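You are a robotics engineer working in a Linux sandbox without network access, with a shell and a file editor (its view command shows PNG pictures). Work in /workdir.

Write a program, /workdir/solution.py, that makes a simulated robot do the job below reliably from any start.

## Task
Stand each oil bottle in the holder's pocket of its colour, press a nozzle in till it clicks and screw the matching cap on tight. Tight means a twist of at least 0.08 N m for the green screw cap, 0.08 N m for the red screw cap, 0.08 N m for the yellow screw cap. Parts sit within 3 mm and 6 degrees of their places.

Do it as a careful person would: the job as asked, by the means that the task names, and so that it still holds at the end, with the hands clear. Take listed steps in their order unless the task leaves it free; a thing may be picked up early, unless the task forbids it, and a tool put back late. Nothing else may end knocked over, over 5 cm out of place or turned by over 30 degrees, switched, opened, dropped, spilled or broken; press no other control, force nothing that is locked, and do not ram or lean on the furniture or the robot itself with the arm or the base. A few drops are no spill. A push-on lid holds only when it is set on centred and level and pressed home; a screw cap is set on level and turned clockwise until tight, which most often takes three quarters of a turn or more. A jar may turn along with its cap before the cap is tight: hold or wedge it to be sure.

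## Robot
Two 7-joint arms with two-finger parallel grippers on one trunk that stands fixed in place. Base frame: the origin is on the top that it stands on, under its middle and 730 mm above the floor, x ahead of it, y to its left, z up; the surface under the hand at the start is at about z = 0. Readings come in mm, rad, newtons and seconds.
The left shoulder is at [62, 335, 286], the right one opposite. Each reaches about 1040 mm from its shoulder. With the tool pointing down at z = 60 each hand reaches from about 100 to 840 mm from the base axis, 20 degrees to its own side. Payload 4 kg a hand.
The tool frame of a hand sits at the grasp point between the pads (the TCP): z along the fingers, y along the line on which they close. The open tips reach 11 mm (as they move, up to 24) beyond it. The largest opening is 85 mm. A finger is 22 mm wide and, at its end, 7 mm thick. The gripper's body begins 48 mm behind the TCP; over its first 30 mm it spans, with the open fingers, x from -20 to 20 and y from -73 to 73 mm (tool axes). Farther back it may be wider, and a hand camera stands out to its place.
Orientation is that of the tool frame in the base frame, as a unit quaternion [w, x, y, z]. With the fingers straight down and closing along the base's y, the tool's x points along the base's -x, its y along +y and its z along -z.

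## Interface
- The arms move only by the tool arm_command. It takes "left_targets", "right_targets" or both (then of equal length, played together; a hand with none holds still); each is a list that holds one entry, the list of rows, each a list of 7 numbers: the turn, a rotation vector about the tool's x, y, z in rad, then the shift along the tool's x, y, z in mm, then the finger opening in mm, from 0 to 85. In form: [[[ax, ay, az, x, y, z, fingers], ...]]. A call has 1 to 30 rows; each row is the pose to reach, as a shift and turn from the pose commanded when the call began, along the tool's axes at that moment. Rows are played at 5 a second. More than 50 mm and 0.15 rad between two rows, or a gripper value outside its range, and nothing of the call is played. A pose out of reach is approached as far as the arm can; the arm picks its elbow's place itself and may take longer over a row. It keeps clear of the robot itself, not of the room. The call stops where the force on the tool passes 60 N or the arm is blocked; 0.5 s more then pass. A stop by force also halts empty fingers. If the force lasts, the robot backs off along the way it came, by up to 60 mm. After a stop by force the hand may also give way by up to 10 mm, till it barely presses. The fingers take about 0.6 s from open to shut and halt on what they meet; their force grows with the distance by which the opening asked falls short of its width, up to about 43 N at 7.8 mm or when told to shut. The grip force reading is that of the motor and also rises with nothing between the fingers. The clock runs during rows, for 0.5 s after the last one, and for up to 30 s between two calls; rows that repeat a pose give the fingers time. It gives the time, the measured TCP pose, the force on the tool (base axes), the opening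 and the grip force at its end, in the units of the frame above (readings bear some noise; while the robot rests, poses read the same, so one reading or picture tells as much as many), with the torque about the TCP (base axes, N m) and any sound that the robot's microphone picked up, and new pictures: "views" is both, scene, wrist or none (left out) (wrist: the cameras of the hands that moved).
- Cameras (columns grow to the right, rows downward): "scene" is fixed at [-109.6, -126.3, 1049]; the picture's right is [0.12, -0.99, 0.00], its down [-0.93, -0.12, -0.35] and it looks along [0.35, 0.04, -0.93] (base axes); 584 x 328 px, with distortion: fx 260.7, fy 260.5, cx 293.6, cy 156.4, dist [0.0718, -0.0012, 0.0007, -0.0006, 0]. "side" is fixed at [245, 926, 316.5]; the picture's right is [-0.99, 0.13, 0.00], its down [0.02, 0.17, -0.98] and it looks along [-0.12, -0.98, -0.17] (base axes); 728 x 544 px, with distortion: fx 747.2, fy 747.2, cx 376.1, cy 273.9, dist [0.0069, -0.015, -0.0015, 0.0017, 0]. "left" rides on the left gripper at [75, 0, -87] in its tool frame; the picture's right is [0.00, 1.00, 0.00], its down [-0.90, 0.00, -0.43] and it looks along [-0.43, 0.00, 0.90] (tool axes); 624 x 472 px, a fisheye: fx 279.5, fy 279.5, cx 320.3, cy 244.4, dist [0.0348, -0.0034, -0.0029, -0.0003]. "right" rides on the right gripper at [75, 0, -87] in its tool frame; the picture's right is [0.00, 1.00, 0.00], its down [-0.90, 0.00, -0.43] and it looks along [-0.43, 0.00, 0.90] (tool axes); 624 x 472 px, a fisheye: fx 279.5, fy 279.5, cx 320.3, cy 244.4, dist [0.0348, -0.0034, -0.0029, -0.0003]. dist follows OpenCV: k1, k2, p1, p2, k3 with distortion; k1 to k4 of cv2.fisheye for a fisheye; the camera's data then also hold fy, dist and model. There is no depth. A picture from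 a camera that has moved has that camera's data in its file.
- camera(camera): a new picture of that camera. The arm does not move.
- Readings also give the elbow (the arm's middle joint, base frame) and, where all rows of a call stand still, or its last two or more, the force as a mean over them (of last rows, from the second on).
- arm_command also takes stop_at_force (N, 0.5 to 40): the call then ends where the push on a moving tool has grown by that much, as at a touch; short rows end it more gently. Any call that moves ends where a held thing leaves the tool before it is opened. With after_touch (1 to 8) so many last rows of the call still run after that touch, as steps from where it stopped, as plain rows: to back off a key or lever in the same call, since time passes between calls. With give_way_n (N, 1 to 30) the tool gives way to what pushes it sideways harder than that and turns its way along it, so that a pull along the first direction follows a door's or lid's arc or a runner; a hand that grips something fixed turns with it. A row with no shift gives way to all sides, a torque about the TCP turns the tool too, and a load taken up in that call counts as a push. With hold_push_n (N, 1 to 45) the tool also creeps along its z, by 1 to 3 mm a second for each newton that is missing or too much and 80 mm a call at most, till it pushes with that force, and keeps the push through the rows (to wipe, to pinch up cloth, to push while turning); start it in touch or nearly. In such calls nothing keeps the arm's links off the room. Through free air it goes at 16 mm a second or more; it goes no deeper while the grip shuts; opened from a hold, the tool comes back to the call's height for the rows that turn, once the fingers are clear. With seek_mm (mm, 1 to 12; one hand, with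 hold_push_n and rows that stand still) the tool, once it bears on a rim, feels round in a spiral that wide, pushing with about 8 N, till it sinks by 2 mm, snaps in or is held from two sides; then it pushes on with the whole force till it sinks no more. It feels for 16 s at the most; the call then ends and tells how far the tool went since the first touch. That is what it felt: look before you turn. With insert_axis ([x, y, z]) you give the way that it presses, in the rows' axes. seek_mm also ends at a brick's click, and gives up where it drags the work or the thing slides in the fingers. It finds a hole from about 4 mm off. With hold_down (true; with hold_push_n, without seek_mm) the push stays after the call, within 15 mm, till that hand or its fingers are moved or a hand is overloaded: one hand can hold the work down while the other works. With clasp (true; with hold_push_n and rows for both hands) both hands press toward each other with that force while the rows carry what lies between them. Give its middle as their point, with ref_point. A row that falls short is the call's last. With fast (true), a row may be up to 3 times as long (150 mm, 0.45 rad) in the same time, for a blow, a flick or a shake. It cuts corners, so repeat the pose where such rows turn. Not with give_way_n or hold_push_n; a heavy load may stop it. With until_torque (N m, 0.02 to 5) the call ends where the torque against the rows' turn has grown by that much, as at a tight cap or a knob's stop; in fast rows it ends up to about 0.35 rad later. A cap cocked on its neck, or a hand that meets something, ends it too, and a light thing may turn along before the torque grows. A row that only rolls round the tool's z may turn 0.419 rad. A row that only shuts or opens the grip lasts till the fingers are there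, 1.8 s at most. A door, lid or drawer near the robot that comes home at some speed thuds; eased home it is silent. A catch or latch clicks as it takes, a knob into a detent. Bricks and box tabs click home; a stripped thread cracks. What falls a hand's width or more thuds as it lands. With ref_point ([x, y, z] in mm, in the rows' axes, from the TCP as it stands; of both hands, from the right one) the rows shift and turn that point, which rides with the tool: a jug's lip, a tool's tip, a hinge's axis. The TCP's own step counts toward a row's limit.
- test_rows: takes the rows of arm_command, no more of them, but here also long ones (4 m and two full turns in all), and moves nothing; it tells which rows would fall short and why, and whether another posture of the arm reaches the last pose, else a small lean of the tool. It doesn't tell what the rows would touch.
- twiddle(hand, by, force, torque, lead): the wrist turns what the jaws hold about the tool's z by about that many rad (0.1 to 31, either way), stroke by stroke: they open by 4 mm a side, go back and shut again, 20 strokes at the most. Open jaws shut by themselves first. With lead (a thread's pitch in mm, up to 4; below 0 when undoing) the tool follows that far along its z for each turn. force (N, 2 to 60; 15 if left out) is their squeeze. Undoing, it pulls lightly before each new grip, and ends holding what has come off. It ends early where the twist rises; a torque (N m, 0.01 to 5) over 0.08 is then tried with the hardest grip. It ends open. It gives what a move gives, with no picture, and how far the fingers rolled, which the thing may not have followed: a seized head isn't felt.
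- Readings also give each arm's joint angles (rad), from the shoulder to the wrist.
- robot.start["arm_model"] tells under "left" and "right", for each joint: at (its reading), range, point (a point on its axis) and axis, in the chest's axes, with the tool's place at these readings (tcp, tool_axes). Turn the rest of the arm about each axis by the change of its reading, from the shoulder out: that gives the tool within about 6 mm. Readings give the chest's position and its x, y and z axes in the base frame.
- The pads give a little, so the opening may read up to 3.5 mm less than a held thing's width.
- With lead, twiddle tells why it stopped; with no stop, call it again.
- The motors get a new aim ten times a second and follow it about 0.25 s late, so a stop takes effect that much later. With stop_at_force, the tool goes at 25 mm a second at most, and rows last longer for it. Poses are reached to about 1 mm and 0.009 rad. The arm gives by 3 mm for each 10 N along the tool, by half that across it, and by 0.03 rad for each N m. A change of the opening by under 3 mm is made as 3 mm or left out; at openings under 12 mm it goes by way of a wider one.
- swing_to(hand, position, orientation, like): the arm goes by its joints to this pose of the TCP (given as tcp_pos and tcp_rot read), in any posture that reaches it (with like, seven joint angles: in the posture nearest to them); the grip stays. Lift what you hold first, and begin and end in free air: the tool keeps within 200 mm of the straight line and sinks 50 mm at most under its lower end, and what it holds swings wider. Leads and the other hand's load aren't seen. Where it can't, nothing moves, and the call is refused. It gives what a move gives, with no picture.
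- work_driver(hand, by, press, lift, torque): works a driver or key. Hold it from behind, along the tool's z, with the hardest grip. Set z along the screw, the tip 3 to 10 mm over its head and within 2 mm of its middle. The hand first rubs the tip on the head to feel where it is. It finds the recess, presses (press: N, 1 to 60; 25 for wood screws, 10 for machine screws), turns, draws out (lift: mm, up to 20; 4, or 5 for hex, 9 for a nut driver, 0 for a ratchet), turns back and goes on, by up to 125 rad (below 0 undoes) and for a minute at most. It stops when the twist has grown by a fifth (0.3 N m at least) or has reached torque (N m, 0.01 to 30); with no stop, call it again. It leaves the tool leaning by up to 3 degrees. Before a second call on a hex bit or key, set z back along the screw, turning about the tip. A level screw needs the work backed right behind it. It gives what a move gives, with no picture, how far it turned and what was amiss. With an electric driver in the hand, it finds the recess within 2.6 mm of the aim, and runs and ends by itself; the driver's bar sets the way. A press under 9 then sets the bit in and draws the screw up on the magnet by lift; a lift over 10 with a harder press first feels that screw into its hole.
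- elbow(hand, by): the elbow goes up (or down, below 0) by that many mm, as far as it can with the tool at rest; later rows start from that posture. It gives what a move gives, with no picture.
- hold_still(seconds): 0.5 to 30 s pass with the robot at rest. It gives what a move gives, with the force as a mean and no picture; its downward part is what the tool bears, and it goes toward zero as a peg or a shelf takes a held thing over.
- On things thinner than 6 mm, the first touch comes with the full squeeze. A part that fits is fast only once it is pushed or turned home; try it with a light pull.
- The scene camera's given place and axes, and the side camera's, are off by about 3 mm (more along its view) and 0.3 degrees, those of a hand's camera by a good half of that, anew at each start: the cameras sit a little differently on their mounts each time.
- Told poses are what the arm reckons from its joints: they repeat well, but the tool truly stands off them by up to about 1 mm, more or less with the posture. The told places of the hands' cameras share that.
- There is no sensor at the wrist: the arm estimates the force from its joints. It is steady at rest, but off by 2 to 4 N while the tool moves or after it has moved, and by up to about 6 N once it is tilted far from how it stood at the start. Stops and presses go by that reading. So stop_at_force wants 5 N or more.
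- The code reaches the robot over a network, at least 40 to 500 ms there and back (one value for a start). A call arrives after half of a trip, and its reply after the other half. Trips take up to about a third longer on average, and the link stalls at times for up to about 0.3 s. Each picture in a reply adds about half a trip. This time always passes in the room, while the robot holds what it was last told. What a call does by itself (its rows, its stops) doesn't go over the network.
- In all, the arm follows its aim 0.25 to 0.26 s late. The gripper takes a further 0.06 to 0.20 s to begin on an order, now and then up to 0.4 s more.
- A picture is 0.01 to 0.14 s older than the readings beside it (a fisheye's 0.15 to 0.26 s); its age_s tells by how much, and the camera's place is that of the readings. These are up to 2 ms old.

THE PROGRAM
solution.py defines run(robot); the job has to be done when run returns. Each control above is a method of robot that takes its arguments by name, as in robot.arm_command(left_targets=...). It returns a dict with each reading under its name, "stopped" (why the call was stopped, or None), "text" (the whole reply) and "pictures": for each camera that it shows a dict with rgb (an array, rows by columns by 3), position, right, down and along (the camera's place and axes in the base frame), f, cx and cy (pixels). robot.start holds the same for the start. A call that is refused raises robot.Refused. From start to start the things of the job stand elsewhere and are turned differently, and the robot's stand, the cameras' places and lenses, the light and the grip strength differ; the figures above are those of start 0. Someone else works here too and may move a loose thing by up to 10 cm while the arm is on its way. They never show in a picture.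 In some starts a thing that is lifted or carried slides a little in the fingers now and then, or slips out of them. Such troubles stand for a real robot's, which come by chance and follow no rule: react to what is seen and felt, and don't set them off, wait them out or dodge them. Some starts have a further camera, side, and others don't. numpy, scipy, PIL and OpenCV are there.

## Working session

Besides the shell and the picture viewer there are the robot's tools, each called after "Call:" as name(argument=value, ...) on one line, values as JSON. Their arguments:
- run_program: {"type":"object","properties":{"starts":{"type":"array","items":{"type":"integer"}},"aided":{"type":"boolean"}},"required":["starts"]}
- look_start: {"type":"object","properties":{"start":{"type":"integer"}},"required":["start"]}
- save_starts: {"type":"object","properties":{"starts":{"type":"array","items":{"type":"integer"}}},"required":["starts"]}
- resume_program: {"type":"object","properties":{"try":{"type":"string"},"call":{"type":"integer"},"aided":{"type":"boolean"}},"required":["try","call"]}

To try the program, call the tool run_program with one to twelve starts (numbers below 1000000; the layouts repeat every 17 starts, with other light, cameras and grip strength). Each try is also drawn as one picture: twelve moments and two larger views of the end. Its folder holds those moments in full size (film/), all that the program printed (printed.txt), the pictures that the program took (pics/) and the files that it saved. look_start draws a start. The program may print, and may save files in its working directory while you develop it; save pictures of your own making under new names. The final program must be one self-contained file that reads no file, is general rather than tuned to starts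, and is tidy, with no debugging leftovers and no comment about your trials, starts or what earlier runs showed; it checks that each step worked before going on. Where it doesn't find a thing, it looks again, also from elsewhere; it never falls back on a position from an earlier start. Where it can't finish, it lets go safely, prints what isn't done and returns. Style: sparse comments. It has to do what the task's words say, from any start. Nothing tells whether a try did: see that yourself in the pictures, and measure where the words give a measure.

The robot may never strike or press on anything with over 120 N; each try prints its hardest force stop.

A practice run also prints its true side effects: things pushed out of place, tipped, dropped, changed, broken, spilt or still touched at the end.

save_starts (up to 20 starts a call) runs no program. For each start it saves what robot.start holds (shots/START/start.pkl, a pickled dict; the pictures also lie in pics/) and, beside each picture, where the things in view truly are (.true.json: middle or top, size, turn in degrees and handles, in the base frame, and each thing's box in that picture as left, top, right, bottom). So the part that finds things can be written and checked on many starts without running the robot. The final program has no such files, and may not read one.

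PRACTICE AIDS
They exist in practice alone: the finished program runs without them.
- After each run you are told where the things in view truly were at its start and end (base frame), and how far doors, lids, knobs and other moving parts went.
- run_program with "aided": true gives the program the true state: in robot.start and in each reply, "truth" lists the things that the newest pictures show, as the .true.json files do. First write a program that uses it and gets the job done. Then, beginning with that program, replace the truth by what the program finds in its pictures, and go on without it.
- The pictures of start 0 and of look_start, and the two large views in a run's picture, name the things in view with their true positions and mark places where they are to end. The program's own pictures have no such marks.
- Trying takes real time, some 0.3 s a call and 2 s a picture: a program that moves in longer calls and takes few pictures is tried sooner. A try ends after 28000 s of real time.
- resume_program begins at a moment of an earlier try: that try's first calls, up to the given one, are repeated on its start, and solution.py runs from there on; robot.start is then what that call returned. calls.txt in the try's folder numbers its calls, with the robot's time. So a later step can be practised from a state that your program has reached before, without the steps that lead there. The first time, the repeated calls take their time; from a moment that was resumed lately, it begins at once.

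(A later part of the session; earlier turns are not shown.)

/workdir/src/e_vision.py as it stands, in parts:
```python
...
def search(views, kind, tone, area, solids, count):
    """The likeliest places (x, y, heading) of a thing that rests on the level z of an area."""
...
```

```bash
cd /workdir && cat src/g_plan.py; cat dbg_tail.py exp_drop.py
```

```text
# ---------------------------------------------------------------- planning

SAFE_HEIGHT = 160.0
STANDOFF = {"bottle": 70.0, "cap": 55.0, "nozzle": 55.0}
SLIDE = 22.0
SWIVELS = (0.0, 0.4, -0.4, 0.8, -0.8, 1.2, -1.2)
# Along the axis of each part: the stretch that the pads can hold, and how low they may reach for it to go home.
GRIP_ZONE = {"bottle": (20, 86, 64), "cap": (0, 38, 9), "nozzle": (8, 18, 9)}

Grip = namedtuple("Grip", "T tool width cost direct")
Pick = namedtuple("Pick", "cost hand grip opening way high q")
Plan = namedtuple("Plan", "thing pick goal path target")


def back(T, by):
    return T @ pose((0, 0, -by))


def closing_frames(thing):
    """The part's pose, turned about its axis so that its y is a line on which the jaws may close."""
    if thing.kind == "bottle":
        frames = [(thing.T @ pose(R=turn(k * np.pi / 2 * Z)), 46.0 if k % 2 else 28.0, 2.0 * (k % 2)) for k in range(4)]
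        return [f for f in frames if abs(f[0][2, 1]) < 0.2]
    width = 28.0 if thing.kind == "cap" else 18.0
    if abs(thing.axis[2]) > 0.9:
        return [(thing.T @ pose(R=turn(a * DEG * Z)), width, 0.0) for a in range(0, 360, 15)]
    level = pose(thing.T[:3, 3], frame(np.cross(Z, thing.axis), thing.axis))
    rolls = (0, 15, -15, 30, -30) if thing.kind == "cap" else (0, 12, -12)
    return [(level @ pose(R=turn((roll + half) * DEG * Z)), width, abs(roll) / 8) for roll in rolls for half in (0, 180)]


def grips(thing, floor):
    """Ways to hold a part that rests at the height floor."""
    low, high, lowest = GRIP_ZONE[thing.kind]
    for T, width, cost in closing_frames(thing):
        tip, balls = tip_reach(width), hand_balls(width + 6)
        corners = np.array([(11, 0, tip), (-11, 0, tip), (-11, 0, tip - 37), (11, 0, tip - 37)])
        edge = np.linspace(corners, np.roll(corners, 1, 0), 60).reshape(-1, 3)
        for lean in range(-170, 181, 10):
            R = turn(lean * DEG * Y) @ downward()
            if (T[:3, :3] @ R)[2, 2] > -0.25:
                continue
            across, _, along = (edge @ R.T).T
            side, depth = -1 if lean > 0 else 1, 11.0 if thing.kind != "cap" else 11 + abs(np.sin(lean * DEG))
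            shift = side * (depth - (side * across).max())
            if abs(T[2, 0]) > 0.5:
                room = (apply(T @ pose((shift, 0, 0), R), balls[:, :3])[:, 2] - balls[:, 3]).min() - floor - 1.8
                shift, depth = shift + min(room, 0) / -T[2, 0], depth + min(room, 0) / abs(T[2, 0])
            if depth < 3.5:
                continue
            held = along[np.abs(across + shift) < 0.5]
            over_neck = along[np.abs(across + shift) < (5.5 if thing.kind == "nozzle" else 99)]
            for rise, direct in ((lowest - over_neck.min(), True), ((low + high - held.min() - held.max()) / 2, False)):
                contact = min(high, held.max() + rise) - max(low, held.min() + rise)
                if contact > 4 and (abs(lean) <= 80 if direct else thing.kind != "bottle" or not thing.upright):
                    tool = T @ pose((shift, 0, rise), R)
                    yield Grip(thing.T if thing.kind == "bottle" else T, tool, width, cost + 8 / contact + 6 * (1 + tool[2, 2]), direct)


def rough_grips(thing, floor):
    """Ways to hold a small lying part askew, which will do to get it out of a corner."""
    points = apply(thing.T, np.vstack(SHAPES[thing.kind])) - thing.centre
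    for skew in range(0, 360, 15):
        y = turn(skew * DEG * Z) @ unit(thing.axis * (1, 1, 0))
        width, middle = float(np.ceil(np.ptp(points @ y) / 2) * 2), ((points @ y).min() + (points @ y).max()) / 2
        for lean, offset in itertools.product(range(-45, 46, 15), (0, 6, -6)):
            R = frame(y, -Z) @ turn(lean * DEG * Y)
            tip = np.append(thing.centre[:2], floor + 2 + 11 * abs(R[2, 0])) + middle * y + offset * np.cross(y, Z)
            across, _, along = (thing.centre - tip) @ R
            if abs(across) < 8.5 and along < -3:
                cost = 7 + 3 * abs(np.sin(2 * skew * DEG)) + abs(across) / 6 + 6 * (1 + R[2, 2])
                yield Grip(thing.T, back(pose(tip, R), tip_reach(width)), width, cost, False)


class Planner:
    """Finds grips, postures and paths that keep clear of everything known."""

    def __init__(self, body, scene):
        self.body, self.scene = body, scene
        self.last_hand, self.failed = None, []

    def has_failed(self, hand, tool):
        return any(np.all(np.less(apart(tool, pick.grip.tool), (20, 0.33))) for pick in self.failed if pick.hand == hand)

    def postures(self, hand, tools, solids):
        """For each tool pose and swivel, the joint angles and what they cost; the cost is inf where they won't do."""
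        arm = self.body.arms[hand]
        q = np.stack([arm.solve(tools, swivel) for swivel in SWIVELS], 1)
        cost, slack = np.full(q.shape[:2], np.inf), arm.slack(q)
        good = (slack > 0.08) & (q[..., 3] > 0.4)
        if good.any():
            gap = arm.link_clearance(q[good], solids + self.body.own_solids(hand, True)[1])
            cost[good] = np.where(gap > 12, 30 / np.maximum(gap, 1) + 0.25 / slack[good], np.inf)
        return q, cost + np.abs(SWIVELS) + 0.5 * (hand != self.last_hand)

    def follows(self, hand, q, poses, solids):
        """The posture at the end of a path, or None if the arm can't go along it."""
        arm = self.body.arms[hand]
        postures = arm.follow(q, poses)
        if postures is not None and arm.link_clearance(postures, solids + self.body.own_solids(hand, True)[1]).min() > 8:
            return postures[-1]

    def gaps(self, hand, tools, opening, solids, offsets=(pose(),), shifts=(0 * Z,)):
        """Least gap of the hand at each of the tools, moved by offsets in its own axes and by shifts."""
        poses = np.stack([tools @ offset + np.pad(np.reshape(shift, (3, 1)), ((0, 1), (3, 0)))
                          for offset in offsets for shift in shifts])
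        gaps = hand_clearance(poses.reshape(-1, 4, 4), hand_balls(opening), solids + self.body.own_solids(hand, True)[0], 12)
        return gaps.reshape(len(poses), -1).min(0) - 99 * (gaps.reshape(len(poses), -1) < 0).any(0)

    def way_up(self, hand, T, opening, solids):
        """A direction in which the hand can leave for the safe height, and its pose there."""
        balls = hand_balls(opening)
        rise = max(SAFE_HEIGHT + 25 - (apply(T, balls[:, :3])[:, 2] - balls[:, 3]).min(), 1.0)
        ways = [Z, unit(Z - T[:3, 2]), -T[:3, 2]] + [unit(2 * Z + heading(a)) for a in np.arange(8) * np.pi / 4]
        least = min(self.gaps(hand, T[None], opening, solids)[0] - 1, 8)
        for way in ways:
            high = moved(T, way / max(way[2], 0.4) * rise)
            gaps = self.gaps(hand, between(T, high, 15), opening, solids)
            if way[2] > 0.4 and gaps.min() > least and gaps[-1] > 11:
                yield way / way[2], high

    def picks(self, thing, direct):
        """Ways to take a part from where it is, the easiest first."""
        scene, standoff = self.scene, STANDOFF[thing.kind]
        solids = scene.solids(thing)
        options = [g for g in grips(thing, scene.level(thing)) if g.direct or not direct]
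        if not direct and thing.kind != "bottle" and abs(thing.axis[2]) < 0.5:
            options += rough_grips(thing, scene.level(thing))
        picks = []
        for hand, width in itertools.product(HANDS, {g.width for g in options}):
            same = [g for g in options if g.width == width and not self.has_failed(hand, g.tool)]
            if not same:
                continue
            tools = np.array([g.tool for g in same])
            q, cost = self.postures(hand, tools, solids)
            index = np.flatnonzero(np.isfinite(cost).any(1))
            if len(index):
                shut = self.gaps(hand, tools[index], width, solids, shifts=(0 * Z, 10 * Z, 20 * Z))
                offsets = [back(pose(), d) for d in np.linspace(0, standoff, 5)]
                plays = np.array([9.0, 6.0, 3.5])
                gaps = np.array([np.minimum(shut, self.gaps(hand, tools[index], width + 2 * play, solids, offsets))
                                 for play in plays])
                risk = np.where(gaps > 1.5, 12 / np.maximum(gaps, 1) + 10 / plays[:, None], np.inf)
                for i, risk, play in zip(index, risk.min(0), plays[risk.argmin(0)]):
                    picks += [Pick(same[i].cost + risk + cost[i, k], hand, same[i], width + 2 * play, None, None, q[i, k])
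                              for k in np.argsort(cost[i])[:3] if np.isfinite(risk + cost[i, k])]
        return sorted(picks, key=lambda pick: pick.cost)

    def approach(self, thing, pick):
        """Completes a pick with the way down to it; also gives the posture at the grip."""
        solids, before = self.scene.solids(thing), back(pick.grip.tool, STANDOFF[thing.kind])
        q = self.follows(pick.hand, pick.q, [pick.grip.tool], solids)
        for way, high in self.way_up(pick.hand, before, pick.opening, solids + thing.solids()) if q is not None else ():
            top = self.follows(pick.hand, q, through([pick.grip.tool, before, high], 40), solids)
            if top is not None:
                return pick._replace(way=way, high=high, q=top), q
        return None, None

    def drops(self, thing, pick, goals, hover, solids):
        """What it costs to let go of the part at each of the goals."""
        grip = pick.grip
        tools = goals @ inverse(grip.T) @ grip.tool
        cost = self.postures(pick.hand, tools, solids)[1].min(1)
        good = np.isfinite(cost)
        if good.any():
            gaps = np.minimum(self.gaps(pick.hand, tools[good], grip.width, solids, shifts=np.linspace(0, hover, 3)[:, None] * Z),
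                              self.gaps(pick.hand, tools[good], grip.width + 12, solids,
                                        [back(pose(), d) for d in np.linspace(0, STANDOFF[thing.kind], 4)]))
            lowest = hand_clearance(tools[good], hand_balls(grip.width), [])
            cost[good] += np.where((gaps > 4) & (lowest > 1.2), 30 / np.maximum(gaps, 1), np.inf)
        spin = length(turn_vector(grip.tool[:3, :3].T @ tools[:, :3, :3]))
        return cost + 6 * (1 + tools[:, 2, 2]) + 0.7 * spin

    def carry(self, thing, hand, q, start, way, held, width, goal, hover):
        """Tool poses that take a held part from a clear start to hover above its goal, or None."""
        solids, end = self.scene.solids(thing), goal @ inverse(held)
        over = moved(end, hover * Z)
        balls = np.vstack([hand_balls(width), thing_balls(thing.kind, held)])
        slid = [thing_balls(thing.kind, back(held, by)) for by in (0, SLIDE)[:1 + (thing.kind == "bottle")]]
        roomy = np.vstack([hand_balls(width), np.vstack(slid) + (0, 0, 0, 8)])
        around = solids + self.body.own_solids(hand, True)[0]
        aside = unit(np.cross(Z, over[:3, 3] - start[:3, 3]))
        tries = 0
        for rise, detour in sorted(itertools.product((0, 45, 90, 135, 190, 250), (0, 70, -70, 150, -150)),
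                                   key=lambda o: o[0] + 0.4 * abs(o[1])):
            a = moved(start, way * rise)
            b = moved(over, Z * max(12, a[2, 3] - over[2, 3]))
            middle = between(a, b, 1e9, 1e9)[0]
            middle[:3, :3] = a[:3, :3] @ turn(turn_vector(a[:3, :3].T @ b[:3, :3]) / 2)
            middle[:3, 3] = (a[:3, 3] + b[:3, 3]) / 2 + detour * aside
            if hand_clearance(through([a, middle, b], 12, 0.05), roomy, around).min() < 9:
                continue
            if hand_clearance(through([start, a], 12), balls, around).min() < 1:
                continue
            path = through([start, a, middle, b, over], 30, 0.12)
            last = self.follows(hand, q, [*path, end, back(end, STANDOFF[thing.kind])], solids)
            if last is not None:
                return path
            tries += 1
            if tries > 2:
                break

    def transfer(self, thing, picks, goals_for, hover, target=None, accept=None, patience=25):
        """The easiest plan that takes a part to one of the goals that goals_for gives for a grip."""
        solids = self.scene.solids(thing)
        if target in self.scene.bottles:
            solids = self.scene.solids(thing, target, *self.scene.riders(target)) + target.solids()[:1]
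        options, known = [], {}
        for pick in picks:
            key = (pick.hand, (inverse(pick.grip.T) @ pick.grip.tool).round(1).tobytes(), pick.grip.T.round(2).tobytes())
            if len(options) > 40 and pick.cost > picks[0].cost + 4:
                break
            if key not in known:
                goals = np.array(goals_for(pick.grip))
                known[key] = goals, self.drops(thing, pick, goals, hover, solids)
            goals, costs = known[key]
            options += [(pick.cost + costs[k] + 0.5 * n, pick, goals[k])
                        for n, k in enumerate(np.argsort(costs)[:8]) if np.isfinite(costs[k])]
        approaches, failures = {}, {}
        while options and patience:
            _, pick, goal = options.pop(int(np.argmin([cost + failures.get(id(p.grip), 0) for cost, p, _ in options])))
            if id(pick) not in approaches:
                approaches[id(pick)] = self.approach(thing, pick)
            (full, q), grip = approaches[id(pick)], pick.grip
            failures[id(grip)] = failures.get(id(grip), 0) + 0.7
            if full is not None:
                patience -= 1
                start = back(grip.tool, STANDOFF[thing.kind])
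                q = self.follows(pick.hand, q, [moved(grip.tool, 15 * Z), start], solids)
                held = inverse(grip.tool) @ grip.T
                path = None if q is None else self.carry(thing, pick.hand, q, start, full.way, held, grip.width, goal, hover)
                if path is not None and (accept is None or accept(goal)):
                    return Plan(thing, full, goal, path, target)

    def target(self, thing):
        """What takes a part, or None if that isn't ready for it."""
        scene = self.scene
        if thing.kind == "bottle":
            return scene.holder
        if thing.kind == "nozzle":
            return next((b for b in scene.bottles if b.done and not scene.riders(b)), None)
        return next((b for b in scene.bottles if b.colour == thing.colour and any(n.done for n in scene.riders(b))), None)

    def home(self, thing, target):
        """A plan that takes a part to its place in one go."""
        if thing.kind == "bottle":
            seat, hover = self.scene.pocket(thing.colour), HOLDER_HEIGHT - POCKET_FLOOR + 14 + SLIDE
        else:
            rise, hover = (CAP_LOOSE, 44.0) if thing.kind == "cap" else (NOZZLE_HOME, 22.0)
            seat = target.T @ pose(rise * Z)
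        goals = [seat @ pose(R=turn(spin * DEG * Z)) for spin in range(0, 360, 180 if thing.kind == "bottle" else 15)]
        return self.transfer(thing, self.picks(thing, True), lambda grip: goals, hover, target)

    def from_above(self, bottle, level, opening):
        """A hand and its posture well above a bottle, from which it can go down to a level and turn freely."""
        body, solids = self.body, self.scene.solids(bottle, *self.scene.riders(bottle))
        tools = np.array([pose(np.append(bottle.centre[:2], level), downward(a * DEG)) for a in range(0, 360, 30)])
        options = []
        for hand in HANDS:
            q, cost = self.postures(hand, tools, solids)
            cost += 0.3 * np.abs(q - body.joints(hand)).max(-1) + np.abs(q[..., 6]) / 2
            cost += length(bottle.centre - body.arms[hand].shoulder) / 150
            cost += 40 / np.maximum(self.gaps(hand, tools, opening, solids), 0.1)[:, None]
            options += [(cost[i, k], hand, tools[i], q[i, k]) for i, k in np.argwhere(np.isfinite(cost))]
        for _, hand, tool, q in sorted(options, key=lambda option: option[0])[:12]:
            high = pose(np.append(tool[:2, 3], SAFE_HEIGHT + 65), tool[:3, :3])
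            q = self.follows(hand, q, [tool, *between(tool, high)], solids)
            if q is not None:
                return hand, q
        raise Trouble(f"no hand can reach the top of the {bottle}")

    def free_spots(self, thing):
        """Roomy places on the table, not far from a part and from the holder."""
        scene = self.scene
        points = np.stack(np.meshgrid(np.arange(120, 640, 20.0), np.arange(-400, 500, 20.0), [12.0]), -1).reshape(-1, 1, 3)
        solids = scene.solids(thing) + MAST + scene.posts
        tall = [s for s in solids if s.corners()[:, 2].max() > 90]
        room = np.minimum(clearance(points, 0, solids, 75), clearance(points + 70 * Z, 0, tall, 200) / 1.6)
        points = points[:, 0]
        worth = room - 0.04 * length(points - thing.centre) - 0.06 * length(points - scene.holder.centre)
        worth[(room < 32) | (length(points - thing.centre) < 25) | ~scene.on_table(points)] = -np.inf
        spots = []
        while len(spots) < 4 and np.isfinite(worth.max()):
            spots.append(points[worth.argmax()])
            worth[length(points - spots[-1]) < 90] = -np.inf
        return spots

    def aside(self, thing, handy):
        """A plan that puts a part down elsewhere, at a pose that handy approves of."""
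        spots, before = self.free_spots(thing), thing.T

        def goals(grip):
            rests = [np.eye(3)]
            if abs(thing.axis[2]) < 0.5:
                rests = [grip.T[:3, :3]] + rests * (thing.kind == "bottle")
            elif not thing.upright:
                rests += [turn(side * np.pi / 2 * Y) for side in (1, -1)]
            return [resting(thing.kind, spot, turn(a * DEG * Z) @ R) for spot in spots for R in rests for a in range(0, 360, 30)]

        def accept(goal):
            thing.T = goal
            try:
                return handy(thing)
            finally:
                thing.T = before

        return self.transfer(thing, self.picks(thing, False), goals, 15.0, accept=accept) if spots else None


import pickle as _pickle, time as _time
_DBG = {"log": [], "n": 0, "t0": _time.time()}


def dbg_call(body, name, arguments, r):
    _DBG["n"] += 1
    hand = arguments.get("hand") or next((h for h in HANDS if h + "_targets" in arguments), None)
    opts = {k: v for k, v in arguments.items() if not k.endswith("_targets") and k not in ("hand", "position", "orientation", "like")}
    extra = {k: v for k, v in r.items() if not k.startswith(("left_", "right_", "chest", "stopped")) and k not in ("text", "t", "truth", "pictures") and "joints allow" not in k}
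    if hand and name != 'camera':
        more = ""
        if name == "swing_to":
            more = f" dq {np.abs(body.joints(hand) - arguments['like']).max():.2f}"
        T = body.tool(hand)
        print(f"  .[{_DBG['n']}] t{r['t']} {name} {hand} {opts or ''} p{r[hand + '_tcp_pos']} tilt{np.degrees(np.arccos(np.clip(-T[2, 2], -1, 1))):.0f} F{r[hand + '_force']} w{r[hand + '_gripper_width']}/{r[hand + '_gripper_force']}{more} {(r['stopped'] or '')[:70]} {extra or ''}")
    _DBG["log"].append({k: v for k, v in (body.reading | {"pictures": {}} | r).items() if k != "text" and k != "arm_model"} | {"call": name, "hand": hand})


def dbg(*a):
    print("  #", *a)


def dbg_save(start):
    for r in [start] + _DBG["log"]:
        for p in r.get("pictures", {}).values():
            if "rgb" in p and not isinstance(p["rgb"], bytes):
                p["rgb"] = cv2.imencode(".png", p["rgb"])[1].tobytes()
    _pickle.dump([start] + _DBG["log"], open("log.pkl", "wb"))


import sys as _sys, traceback as _tb
_NAMES = {"amla": "green", "hibiscus": "red", "sesame": "yellow"}


def dbg_begin(job):
    _DBG["out"], _DBG["start"] = _sys.stdout, dict(job.body.robot.start)
    _sys.stdout = open("out.txt", "w", buffering=1)
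    np.set_printoptions(suppress=True, precision=2)


def dbg_crash():
    _tb.print_exc(file=_sys.stdout)


def dbg_truth(body, thing, near):
    ts = [t for t in body.reading.get("truth") or [] if thing.kind in t["name"] and "stand" not in t["name"]
          and thing.colour in (t["name"].split()[0], _NAMES.get(t["name"].split()[0]))]
    return min(ts, key=lambda t: length(t["centre"] - near), default=None)


def dbg_slide(job, hand, thing, held):
    tool, c0 = job.body.tool(hand), apply(held, Z * height(thing.kind) / 2)
    t = dbg_truth(job.body, thing, apply(tool, c0))
    if t and thing.kind != "bottle":
        b = min((b for b in job.body.reading["truth"] if "bottle" in b["name"]), key=lambda b: length(np.subtract(b["centre"], t["centre"])[:2]), default=None)
        if b: dbg("off", thing.kind, *np.subtract(t["centre"], b["centre"])[:2])
    if t: dbg("hand", thing, "-", f"TRUE {(apply(inverse(tool), t['centre']) - c0).round(1)} tilt {t['tilt']} (expected {np.arccos(np.clip((tool @ held)[2, 2], -1, 1)) / DEG:.0f})")


def dbg_end(job):
    _sys.stdout.close()
    _sys.stdout = _DBG["out"]
    dbg_save(_DBG["start"])
    lines = [l.strip() for l in open("out.txt") if not l.startswith("  ")]
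    print(" | ".join(lines)[-600:], f"| real {_time.time() - _DBG['t0']:.0f}")
_play, _begin, _X = Body.play, dbg_begin, {}


def dbg_begin(job):
    _begin(job)
    rng = np.random.default_rng(int(abs(sum(job.body.robot.start["left_tcp_pos"])) * 10))
    _X.update(job=job, n=0, rng=rng, at={int(rng.integers(0, 3)), int(rng.integers(4, 7)), int(rng.integers(8, 11))})


def _dropping(self, hand, poses, **options):
    job = _X["job"]
    if job.scene.held and not options and _sys._getframe(1).f_code.co_name == "move":
        _X["n"] += 1
        if _X["n"] - 1 in _X["at"]:
            k = int(_X["rng"].integers(1, len(poses) + 1))
            _play(self, hand, poses[:k])
            w = self.opening[hand]
            print(f"DROP {job.scene.held} at {self.tool(hand)[:3, 3].round()} {k}/{len(poses)}")
            self.jaws(hand, w + 14)
            self.jaws(hand, w + 14)
            self.jaws(hand, w)
            return False
    return _play(self, hand, poses, **options)


Body.play = _dropping
```

```bash
cd /workdir && cat vv.py dv.py | head -150; cat ed.py lg.py tr.py; ls -la runs/019_*/log.pkl; for r in runs/019_*; do echo $r; grep -h "DROP" $r/out.txt; done
```

```text
# dev: build Views from logs
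import glob,sys,time
exec(''.join(open(f).read() for f in sorted(glob.glob('/workdir/src/*.py'))))
def dbg(*a): print('  #',*a)
def dbg_call(*a): pass
import dv
np.set_printoptions(precision=2,suppress=True,linewidth=200)
CAL={}
class FakeRobot:
    class Refused(Exception): pass
    def __init__(s,start): s.start=start
def views_of(L,skip_start=True):
    b=Body(FakeRobot(L[0])); out=[]
    for r in L[1 if skip_start else 0:]:
        b.reading={**b.reading,**r}
        for name,p in r.get('pictures',{}).items():
            scr=list(MAST[:3])
            for h in HANDS:
                A=b.arms[h]; ls=A.link_solids(b.joints(h),b.width(h))
                scr+=A.column+(ls if h!=name else ls[:2]+finger_solids(b.tool(h),min(b.width(h),85)))
            v=View(p,b.tool(name) if name in HANDS else None,scr); v.name=name; v.width=b.width(name) if name in HANDS else 0; v.truth=r.get('truth'); out.append(v)
    for n in set(v.name for v in out):
        vs=[v for v in out if v.name==n]; t=table_tint(vs[:5])
        for v in vs: v.gauge(t,[])
        if n in HANDS:
            e=camera_error([v for v in vs if v.width>84][:5]); CAL[n]=e
            for v in vs: v.eye=v.told+v.tool[:3,:3]@e
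    return out
def show(v,items,sc=3,pad=25,solids=(),box=None,g=1):
    im=v.rgb[...,::-1]
    if g!=1: im=(255*(im/255.)**g).astype(np.uint8)
    C=[c for m,T in items for c in contour(v,m,T,solids)[0]]
    P=np.vstack([v.project(c[0]) for c in C]+[np.zeros((0,2))])
    if box is None:
        if not len(P): return np.zeros((10,10,3),np.uint8)
        x0,y0=np.maximum(P.min(0)-pad,0).astype(int); x1,y1=(P.max(0)+pad).astype(int)
    else: x0,y0,x1,y1=box
    im=cv2.resize(im[y0:y1,x0:x1],None,fx=sc,fy=sc,interpolation=cv2.INTER_CUBIC)
    for p in P: cv2.circle(im,tuple(np.round(((p-(x0,y0)+.5)*sc-.5)*16).astype(int)),12,(255,0,255),-1,cv2.LINE_AA,4)
    return im
def truthT(kind,c,yaw):
    return standing(c,yaw*DEG)
def tagged(run):
    L=dv.load(run); vs=views_of(L,False); ks=[k for k,r in enumerate(L) for _ in r.get('pictures',{})]
    for v,k in zip(vs,ks): v.k=k
    return L,vs
def true_scene(s):
    sc=Scene(MAST[:1])
    for k,c,p,y in dv.layout(s):
        if k in('leaflet','carton','holder','stand'): next(t for t in sc.fixtures if t.kind==k).T=standing(p,y*DEG)
    sc.pockets=dict(green=-85,red=0,yellow=85); return sc
import numpy as np,cv2,pickle,json
from scipy.spatial.transform import Rotation as Rot
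def q2R(q): return Rot.from_quat([q[1],q[2],q[3],q[0]]).as_matrix()
def proj(c,P):
    P=np.asarray(P,float); M=np.array([c['right'],c['down'],c['along']]); X=(P-np.array(c['position']))@M.T
    d=c['dist']
    if c['model']=='fisheye':
        r=np.hypot(X[...,0],X[...,1])+1e-9; t=np.arctan2(r,X[...,2]); t2=t*t
        s=t*(1+t2*(d[0]+t2*(d[1]+t2*(d[2]+t2*d[3]))))/r; u,v=X[...,0]*s,X[...,1]*s
    else:
        x,y=X[...,0]/X[...,2],X[...,1]/X[...,2]; r=x*x+y*y; k=1+r*(d[0]+r*(d[1]+r*d[4]))
        u=x*k+2*d[2]*x*y+d[3]*(r+2*x*x); v=y*k+d[2]*(r+2*y*y)+2*d[3]*x*y
    return np.stack([c['cx']+c['f']*u,c['cy']+c['fy']*v],-1)
def ray(c,uv):
    uv=np.asarray(uv,float).reshape(-1,1,2); K=np.array([[c['f'],0,c['cx']],[0,c['fy'],c['cy']],[0,0,1]])
    n=(cv2.fisheye.undistortPoints(uv,K,np.array(c['dist'])) if c['model']=='fisheye' else cv2.undistortPoints(uv,K,np.array(c['dist']))).reshape(-1,2)
    d=np.c_[n,np.ones(len(n))]@np.array([c['right'],c['down'],c['along']]); return d/np.linalg.norm(d,axis=1)[:,None]
def hit(c,uv,z=0):
    d=ray(c,uv); o=np.array(c['position']); return o+d*((z-o[2])/d[:,2])[:,None]
def line(im,c,a,b,col,sc=1,n=12):
    p=(proj(c,np.linspace(a,b,n))+.5)*sc-.5
    cv2.polylines(im,[np.round(p*16).astype(np.int32)],False,col,1,cv2.LINE_AA,4)
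def box(im,c,cen,half,R=np.eye(3),col=(0,255,255),sc=1):
    import itertools
    V=np.array(list(itertools.product((-1,1),repeat=3)))
    for i in range(8):
        for j in range(i):
            if np.abs(V[i]-V[j]).sum()==2: line(im,c,cen+R@(V[i]*half),cen+R@(V[j]*half),col,sc)
def bgr(c,sc=1,g=1):
    im=c['rgb'][...,::-1].copy()
    if g!=1: im=(255*(im/255.)**g).astype(np.uint8)
    return cv2.resize(im,None,fx=sc,fy=sc,interpolation=cv2.INTER_CUBIC)
def load(run):
    import glob
    L=pickle.load(open(glob.glob(f'/workdir/runs/{run}*/log.pkl')[0],'rb'))
    for r in L:
        for p in r.get('pictures',{}).values():
            if isinstance(p['rgb'],bytes): p['rgb']=cv2.imdecode(np.frombuffer(p['rgb'],np.uint8),1)
    return L
def grid(ims,cols,path='v/a.png',sc=1):
    H=max(i.shape[0] for i in ims);W=max(i.shape[1] for i in ims)
    ims=[np.pad(i if i.ndim==3 else np.dstack([i]*3),((0,H-i.shape[0]),(0,W-i.shape[1]),(0,0))) for i in ims]
    while len(ims)%cols: ims.append(ims[0]*0)
    im=np.vstack([np.hstack(ims[i:i+cols]) for i in range(0,len(ims),cols)])
    cv2.imwrite('/workdir/'+path,cv2.resize(im,None,fx=sc,fy=sc,interpolation=cv2.INTER_AREA))
NAMES={'amla oil bottle':('bottle','green'),'hibiscus oil bottle':('bottle','red'),'sesame oil bottle':('bottle','yellow'),'green screw cap':('cap','green'),'red screw cap':('cap','red'),'yellow screw cap':('cap','yellow'),'white nozzle':('nozzle','white'),'leaflet':('leaflet','white'),'nozzle stand':('stand','wood'),'spare carton':('carton','wood')}
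def layout(s):
    import glob
    th={}
    for f in glob.glob(f'/workdir/shots/{s%17}/pics/*.true.json'):
        for t in json.load(open(f))['things']: th[(t['name'],tuple(t['centre']))]=t
    out=[(*NAMES[t['name']],np.array(t['centre']),t['yaw']) for t in th.values()]
    _,_,c,y=next(o for o in out if o[0]=='stand'); R=Rot.from_euler('z',y,degrees=True).as_matrix()
    out.append(('holder','white',c*[1,1,0]+R@[-265,-45,20.5],y))
    if not any(o[0]=='carton' for o in out): out.append(('carton','wood',c*[1,1,0]+R@[315,45,100],y+7))
    return out
SURVEYS=[17,18,19,20,22,24,25,28,29,30,31]
def sub(f,a,b,n=1):
    f='/workdir/src/'+f if '/' not in f and f[1]=='_' else f
    s=open(f).read(); assert s.count(a)>=1,(f,a); open(f,'w').write(s.replace(a,b) if n==0 else s.replace(a,b,n))
# usage: lg.py run [pattern]  - compact view of out.txt
import sys,glob,re
for d in sorted(glob.glob(f'/workdir/runs/{sys.argv[1]}*')):
    print('--',d.split('/')[-1])
    for l in open(d+'/out.txt'):
        if re.search(sys.argv[2] if len(sys.argv)>2 else r'^(?!  \.)',l): print(l.rstrip()[:int(sys.argv[3]) if len(sys.argv)>3 else 200])
# usage: tr.py run regex k1 k2 ...  truth of things (newest sighting at or before call k)
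import sys,glob,pickle,re
L=pickle.load(open(glob.glob(f'/workdir/runs/{sys.argv[1]}*/log.pkl')[0],'rb'))
for k in map(int,sys.argv[3:]):
    print(k,L[k].get('call'),'; '.join(f"{t['name'].split()[0]} {t['name'].split()[-1]} {[int(c) for c in t['centre']]} t{t.get('tilt')} y{t.get('yaw',t.get('turn'))}" for t in L[k].get('truth') or [] if re.search(sys.argv[2],t['name'])))
-rw-r--r-- 1 agent agent 38324473 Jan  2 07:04 runs/019_start63/log.pkl
-rw-r--r-- 1 agent agent 25469340 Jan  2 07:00 runs/019_start71/log.pkl
-rw-r--r-- 1 agent agent 34517058 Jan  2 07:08 runs/019_start72/log.pkl
-rw-r--r-- 1 agent agent 32037889 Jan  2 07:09 runs/019_start75/log.pkl
-rw-r--r-- 1 agent agent 38037446 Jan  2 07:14 runs/019_start76/log.pkl
-rw-r--r-- 1 agent agent 40486497 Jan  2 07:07 runs/019_start79/log.pkl
runs/019_start63
DROP red bottle at [277. 227. 248.] 14/25
DROP red bottle at [220. 129. 177.] 25/26
DROP white nozzle at [349. 121. 106.] 8/19
runs/019_start69
DROP yellow bottle at [ 171. -143.  159.] 7/24
DROP white nozzle at [ 421. -205.  105.] 10/20
DROP white nozzle at [ 552. -143.  118.] 7/15
runs/019_start70
DROP green bottle at [240. 103. 169.] 12/18
DROP white nozzle at [ 325. -257.  102.] 7/19
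DROP white nozzle at [ 211. -134.  160.] 14/20
runs/019_start71
DROP yellow bottle at [165.  87. 118.] 1/18
DROP white nozzle at [ 175. -228.   89.] 19/23
DROP green cap at [358. -92. 114.] 9/23
runs/019_start72
DROP red bottle at [279.  89. 246.] 23/27
DROP green cap at [317.  38. 154.] 11/20
DROP green cap at [396. -65.  76.] 3/22
runs/019_start73
DROP green bottle at [ 32. 203. 203.] 6/19
DROP red cap at [287.  67. 198.] 20/22
DROP green bottle at [121. 146. 114.] 11/14
runs/019_start74
DROP yellow bottle at [339.  81. 172.] 16/20
DROP green cap at [205. 174. 185.] 14/22
DROP red cap at [119. 101.  76.] 3/25
runs/019_start75
DROP green bottle at [350. 341. 178.] 5/14
DROP white nozzle at [321. 189. 175.] 15/24
DROP yellow cap at [316. -36. 156.] 12/21
runs/019_start76
DROP yellow bottle at [159.  55. 174.] 11/14
DROP red cap at [366.  48. 138.] 12/20
DROP green cap at [ 37. 200.  64.] 4/23
runs/019_start77
DROP green bottle at [344. -35. 156.] 4/14
DROP red cap at [ 119. -130.  127.] 11/23
DROP red cap at [ 154. -242.   64.] 9/24
runs/019_start78
DROP green bottle at [149. 110. 164.] 8/14
DROP white nozzle at [254.  61. 176.] 21/23
DROP white nozzle at [273.  51. 181.] 18/19
runs/019_start79
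DROP red bottle at [173. 160. 168.] 8/12
DROP red cap at [271. 171. 191.] 24/24
DROP green cap at [388. 197. 152.] 8/23
```

```bash
cd /workdir && cat t_low.py t_plan.py; grep -c "seek_mm" runs/01[789]_*/out.txt | grep -v ":0"
```

```text
import glob,re,sys,collections
res=collections.defaultdict(list)
for d in sorted(glob.glob(f'runs/{sys.argv[1]}*')):
    cur=None
    for l in open(d+'/out.txt'):
        m=re.search(r'===== \w+ (\w+) \w+ to (\w+)',l)
        if m: cur=[]; res[m[1] if m[2]!='None' else 'aside'].append((d[-7:],cur))
        elif 'twiddle' in l or 'trying again' in l: cur=None
        elif cur is not None:
            m=re.search(r'# (lower|push) (\S+)( True)?',l)
            if m: cur.append(m[1][0]+m[2]+('*' if m[3] else ''))
            if 'seek_mm' in l: cur.append('S')
for k,v in res.items():
    print(k,len(v))
    odd=[(d,' '.join(c)) for d,c in v if c and (('S' in c) or (k!='nozzle' and abs(float(c[0][1:]))>2) or (k=='nozzle' and (not c[-1].endswith('*') or not 2<float(c[0][1:])<7)))]
    for o in odd: print('   ',*o)
exec(open('/workdir/vv.py').read())
import os
def scene_of(s,rng):
    sc=Scene(MAST[:1]); lay=dv.layout(s); f=next((f'v/scene{k}.pkl' for k in dv.SURVEYS if k%17==s),None)
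    seen=dv.pickle.load(open(f,'rb')) if f else []
    for k,c,p,y in lay:
        t=next(t for t in sc.things if t.kind==k and t.colour==c and t.T is None)
        if k in('cap','nozzle'):
            a=y*DEG+rng.integers(4)*np.pi/2
            for kk,cc,T in seen:
                if T is not None and kk==k and length(T[:2,3]-p[:2])<25 and abs(T[2,2])<.5: a=np.arctan2(T[1,2],T[0,2])+(rng.integers(2)*np.pi if k=='cap' else 0)
            t.T=resting(k,p,frame(Z,heading(a)))
        else: t.T=standing(p,y*DEG)
    sc.pockets=dict(green=-85,red=0,yellow=85); return sc
def simulate(sc,b):
    job=Job(b.robot); job.scene=sc; P=job.planner=Planner(job.body,sc); out=['']; t0=time.time()
    def move(plan):
        k=plan.pick; e=plan.goal@inverse(k.grip.T)@k.grip.tool; t=plan.thing
        out[0]+=f" {'' if plan.target else '*'}{t.kind[0]}{k.hand[0].upper()}{np.arccos(-k.grip.tool[2,2].clip(-1,1))/DEG:.0f}/{np.arccos(-e[2,2].clip(-1,1))/DEG:.0f}"
        t.T=plan.goal; t.seat=plan.target; t.done=bool(plan.target); P.last_hand=k.hand
        if t.kind=='cap' and t.done: out[0]+=P.from_above(t.seat,155,44)[0][0]
    job.move=move; job.scout.inspect=lambda t:0
    try:
        for _ in range(20):
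            if not job.advance(): break
    except Trouble as e: out[0]+=' FAIL '+str(e)
    return f'{time.time()-t0:.0f}s'+out[0]
if __name__=='__main__':
  for s in map(int,sys.argv[1:]):
    b=Body(FakeRobot(dv.pickle.load(open(f'shots/{s%17}/start.pkl','rb'))))
    print(s,simulate(scene_of(s%17,np.random.default_rng(s)),b),flush=True)
runs/017_start46/out.txt:3
runs/017_start49/out.txt:2
runs/017_start51/out.txt:3
runs/017_start52/out.txt:3
runs/017_start53/out.txt:1
runs/017_start54/out.txt:1
runs/018_start41/out.txt:3
runs/018_start59/out.txt:2
runs/018_start60/out.txt:4
runs/018_start65/out.txt:2
runs/018_start68/out.txt:5
runs/019_start69/out.txt:2
runs/019_start70/out.txt:1
runs/019_start71/out.txt:1
runs/019_start72/out.txt:2
runs/019_start73/out.txt:1
runs/019_start74/out.txt:1
runs/019_start75/out.txt:1
runs/019_start77/out.txt:1
runs/019_start78/out.txt:1
```

```bash
cd /workdir && cat > t_plug.py <<'E'
import glob,re,sys
rows=[]
for d in sorted(glob.glob(f'runs/{sys.argv[1]}*')):
    cur=None
    for l in open(d+'/out.txt'):
        m=re.search(r'===== \w+ (\w+) \w+ to (\w+).* tilts (\d+) (\d+)',l)
        if m:
            cur=[d[-2:],'t'+m[4]] if m[1]=='nozzle' and m[2]!='None' else None
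            if cur: rows.append(cur)
        elif 'twiddle' in l: cur=None
        elif cur is not None:
            m=re.search(r'# (lower|push) (\S+)( True)?',l)
            if m: cur.append(m[1][0]+m[2]+('*' if m[3] else ''))
            m=re.search(r'# off nozzle (\S+) (\S+)',l)
            if m: cur.append('o%.1f'%(float(m[1])**2+float(m[2])**2)**.5)
            if 'seek_mm' in l: cur.append('S')
            if 'trying again' in l: cur.append('!')
def key(r):
    x=[c for c in r if c[0]=='l']; return float(x[0][1:]) if x else -9
rows=sorted((r for r in rows if key(r)>-9),key=key)
print(' | '.join(' '.join(r[:12]) for r in rows))
E
python3 t_plug.py '01[789]'
```

```text
58 t40 l-0.7 ! | 58 t40 l-0.5 ! | 58 t40 l-0.3 ! | 58 t40 l-0.2 ! | 58 t40 l0.1 ! | 58 t40 l0.1 ! | 58 t40 l0.3 ! | 51 t40 l0.5 p3.3 p2.8* | 63 t70 o1.0 l2.5 p2.4 p3.8* | 49 t40 l3.1 p1.9 p5.3* | 52 t70 l3.3 p1.1 S p6.6 l2.4 p3.1* | 69 t40 o2.2 l3.7 p0.5 S p0.8 l-4.3 ! | 79 t80 o1.0 l3.9 p3.0 p3.0* | 61 t70 l4.1 p1.6 p4.4* | 73 t80 o0.0 l4.1 p3.8* p0.0* | 64 t70 l4.2 p4.5 p1.0* | 50 t80 l4.3 p2.1 p3.6* | 48 t70 l4.4 p4.0 p1.4* | 63 t70 o1.0 l4.4 p1.9 p5.0* | 50 t80 l4.5 p1.5 p4.7* | 54 t70 l4.5 p2.0 p3.1* | 54 t70 l4.5 p2.6 p3.4* | 57 t70 l4.5 p1.8 p4.4* | 41 t70 l4.5 p1.8 p4.0* | 56 t70 l4.6 p3.0 p3.6* | 65 t70 l4.6 p2.0 p4.6* | 68 t70 l4.6 p1.5 p4.5* | 68 t60 l4.6 p1.4 S p3.2* | 47 t70 l4.7 p2.3 p4.0* | 56 t80 l4.7 p2.2 p4.7* | 57 t60 l4.7 p6.3* p0.0* | 59 t40 l4.7 p3.6 p1.1* | 74 t70 o2.0 l4.7 p2.3 p5.5* | 76 t30 o0.0 l4.7 p2.1 p4.5* | 48 t70 l4.8 p4.8* p0.0* | 58 t80 l4.8 p6.1* p0.0* | 60 t70 l4.8 p5.8* p0.0* | 71 t60 o1.4 l4.8 p1.8 p4.6* | 79 t80 o2.2 l4.8 p2.9 p3.8* | 49 t80 l4.9 p0.8 S p5.5* | 59 t70 l4.9 p1.3 S p5.8* | 65 t80 l5.0 p1.4 S p3.8* | 49 t60 l5.1 p1.9 p3.4* | 66 t60 l5.1 p2.5 p4.7*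 | 76 t70 o2.0 l5.1 p1.6 p4.7* | 55 t80 l5.2 p2.2 p3.7* | 56 t80 l5.2 p2.2 p3.7* | 61 t30 l5.2 p5.3* p0.0* | 71 t70 o1.4 l5.2 p1.8 p5.0* | 71 t70 o1.0 l5.2 p1.4 S p4.6* | 74 t70 o1.0 l5.2 p1.7 p2.1 l3.4 p3.8* | 54 t60 l5.3 p0.4 S p6.0* | 57 t70 l5.3 p2.6 p4.4* | 64 t80 l5.3 p2.1 p5.6* | 79 t80 o2.2 l5.3 p2.1 p5.4* | 53 t80 l5.4 p1.6 p5.3* | 55 t70 l5.4 p1.8 p5.2* | 58 t70 l5.4 p2.6 p4.4* | 60 t70 l5.4 p1.3 S p4.1* | 62 t70 l5.4 p2.4 p4.6* | 66 t40 l5.4 p2.1 p4.6* | 67 t70 l5.4 p2.3 p7.2 l1.9 p2.4* | 47 t70 l5.5 p2.0 p4.0* | 66 t70 l5.5 p2.5 p4.9* | 75 t70 o1.0 l5.5 p1.9 p5.5* | 51 t70 l5.6 p0.4 S p8.6* | 55 t80 l5.6 p5.2* p0.0* | 62 t70 l5.6 p5.9* p0.0* | 67 t70 l5.6 p2.9 p4.2* | 69 t70 o2.0 l5.6 p2.6 p5.1* | 73 t60 o0.0 l5.6 p1.8 p4.3* | 75 t80 o0.0 l5.6 p1.4 S p15.9* | 77 t0 o1.4 l5.6 p1.6 p4.4* | 50 t70 l5.7 p1.6 p5.0* | 52 t40 l5.7 p0.2 S p5.0* | 61 t80 l5.7 p2.3 p4.6* | 72 t70 o1.4 l5.7 p3.9 p2.7* | 76 t70 o1.0 l5.7 p2.2 p4.6* | 46 t70 l5.8 p2.3 p4.5* | 48 t80 l5.8 p1.7 p4.2* | 53 t80 l5.8 p2.1 p4.6* | 65 t80 l5.8 p1.3 S p20.7* | 67 t80 l5.8 p2.5 p4.0* | 72 t80 o2.2 l5.8 p0.9 S p4.4* | 51 t70 l5.9 p1.7 p7.2* | 41 t80 l5.9 p2.4 p3.9* | 60 t70 l5.9 p1.5 p4.8* | 68 t40 l5.9 p1.0 S p6.0* | 77 t70 o1.0 l5.9 p1.4 S p4.4* | 46 t80 l6.0 p1.1 S p6.3* | 47 t80 l6.0 p7.7* p0.0* | 52 t70 l6.1 p6.1* p0.0* | 62 t80 l6.1 p2.1 p5.3* | 46 t70 l6.3 p1.1 S p5.6* | 59 t80 l6.3 p0.7 S p4.6* | 64 t80 l6.4 p1.6 p8.5* | 53 t60 l6.5 p0.9 S p5.2* | 41 t70 l6.5 p6.0* p0.0* | 70 t0 l6.5 p0.0 S p7.6 l7.0 p1.1 ! l6.9 p1.0 ! | 70 t80 o0.0 l7.0 p1.8 p7.1* | 78 t70 o3.2 l7.1 p0.3 S p9.1 l3.1 p6.3 ! l-2.2 p2.2 | 72 t40 o4.1 l7.2 p0.4 S p6.7* | 73 t80 o4.0 l7.6 p0.5 S p10.0* | 74 t40 o4.5 l9.5 p0.4 S ! | 78 t70 o1.4 l13.5 l13.6 l13.0 l12.8 l13.5 l13.1 l13.6 l-0.7 l6.3 | 69 t80 o2.2 l15.0 l15.0 l14.5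 l15.0 l14.6 l15.1 l14.0 l-0.2 l7.8 | 78 t70 o0.0 l17.4 l21.6 l20.5 l17.9 l18.7 l16.9 l17.0 l-0.6 l2.2 | 69 t30 o0.0 l18.4 l22.8 l20.0 l20.7 l19.9 l1.1 p1.1 S p6.5 | 78 t70 o1.0 l18.4 l23.4 l21.7 l19.7 l18.7 l16.7 l18.1 l-0.7 l2.0 | 78 t10 o1.4 l21.7 l26.0 l21.5 l22.4 l21.7 l21.2 l24.1 l-0.6 l-1.5 | 69 t70 o1.0 l21.8 l21.8 l21.8 l21.3 l21.0 l20.7 l21.3 l-1.3 l-0.3 | 69 t70 o2.2 l22.0 l22.0 l22.0 l21.7 l21.9 l21.6 l21.9 l-1.9 l-0.4 | 69 t70 o2.2 l22.1 l21.9 l21.8 l21.7 l22.1 l21.6 l22.0 l-1.1 l-0.6 | 69 t70 o1.4 l22.1 l22.0 l21.7 l21.5 l21.9 l21.8 l21.9 l-1.4 l-0.4 | 69 t70 o1.4 l22.2 l21.9 l21.9 l21.6 l21.5 l21.2 l21.9 l0.2 l0.1 | 78 t80 o1.4 l22.6 l23.1 l27.5 l21.2 l-1.4 ! | 69 t70 o2.2 l22.7 l22.5 l22.7 l22.4 l22.7 l22.3 l22.7 l-1.0 l-0.3 | 78 t70 o2.0 l23.0 l23.4 l22.8 l22.8 l23.2 l22.6 l23.0 l-0.2 l-0.5 | 78 t70 o2.2 l23.2 l23.4 l23.0 l23.0 l22.9 l22.7 l23.2 l-0.7 l-0.6 | 78 t70 o1.0 l23.2 l23.1 l22.4 l22.6 l22.1 l22.0 l21.9 l-0.2 l-0.7 | 78 t70 o2.8 l23.2 l23.4 l23.0 l22.8 l21.9 l22.2 l21.6 l-0.9 l-0.6 | 78 t80 o2.2 l23.7 l24.5 l23.6 l24.1 l23.7 l23.4 l24.2 l-1.4 l-0.6 | 69 t70 o1.0 l24.4 l23.1 l24.1 l23.4 l22.8 l23.2 l22.4 l0.2 l0.1 | 78 t70 o1.4 l27.9 l24.8 l24.1 l23.8 l24.3 l22.8 l25.7 l0.3 l1.8
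```

```bash
cd /workdir && grep -n -B3 "slipped" runs/01[678]_*/out.txt | grep -E "slipped|leaves|left the|gone|stopped|arm_command" | cut -c1-230 | grep -B1 slipped | grep -v "^--" | head -60; python3 lg.py 019 'found \w+ bottle.*\[.* -?0\.[0-4]\d* *\] [01]' 150
```

```text
runs/016_start41/out.txt-104-  .[117] t223.6 arm_command right  p[384.2, 261.6, 79.6] tilt20 F[0.4, 0.5, 1.3] w0.0/40.1 stopped in row 1 (right hand): the held thing left the tool; the comma 
runs/016_start41/out.txt:105:the white nozzle slipped out of the right hand; trying again
runs/016_start41/out.txt-163-  .[187] t354.2 arm_command right  p[234.2, 172.2, 174.5] tilt75 F[-1.6, 2.4, 2.4] w0.0/40.6 stopped in row 16 (right hand): the held thing left the tool; the comm {'heard': 'thud'}
runs/016_start41/out.txt:164:the white nozzle slipped out of the right hand; trying again
runs/018_start41/out.txt-70-  .[68] t185.8 arm_command right  p[348.4, 215.3, 157.3] tilt0 F[-0.6, 0.5, -2.6] w25.2/0.1 stopped in row 6 (right hand): the held thing left the tool; the comma 
runs/018_start41/out.txt:71:the red bottle slipped out of the right hand; trying again
runs/018_start41/out.txt-113-  .[122] t320.2 arm_command right  p[197.0, 285.7, 156.5] tilt20 F[0.9, -0.9, -0.3] w25.2/0.1 stopped in row 6 (right hand): the held thing left the tool; the comma 
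runs/018_start41/out.txt:114:the yellow bottle slipped out of the right hand; trying again
runs/018_start58/out.txt-105-  .[110] t253.3 arm_command left  p[167.1, -8.6, 80.0] tilt20 F[0.9, 1.1, 0.2] w14.0/0.1 stopped in row 5 (left hand): the held thing left the tool; the comman 
runs/018_start58/out.txt:106:the white nozzle slipped out of the left hand; trying again
runs/018_start58/out.txt-197-  .[206] t457.4 arm_command left  p[134.8, -7.9, 99.4] tilt22 F[1.2, -0.4, -0.8] w15.1/0.0 stopped in row 6 (left hand): the held thing left the tool; the comman 
runs/018_start58/out.txt:198:the white nozzle slipped out of the left hand; trying again
runs/018_start59/out.txt-75-  .[81] t187.1 arm_command left  p[225.8, 349.3, 233.0] tilt40 F[1.0, 0.7, 0.6] w24.9/0.0 stopped in row 5 (left hand): the held thing left the tool; the comman {'heard': 'thud'}
runs/018_start59/out.txt:76:the red bottle slipped out of the left hand; trying again
-- 019_start63
-- 019_start69
-- 019_start70
-- 019_start71
-- 019_start72
-- 019_start73
-- 019_start74
-- 019_start75
-- 019_start76
-- 019_start77
-- 019_start78
-- 019_start79
```

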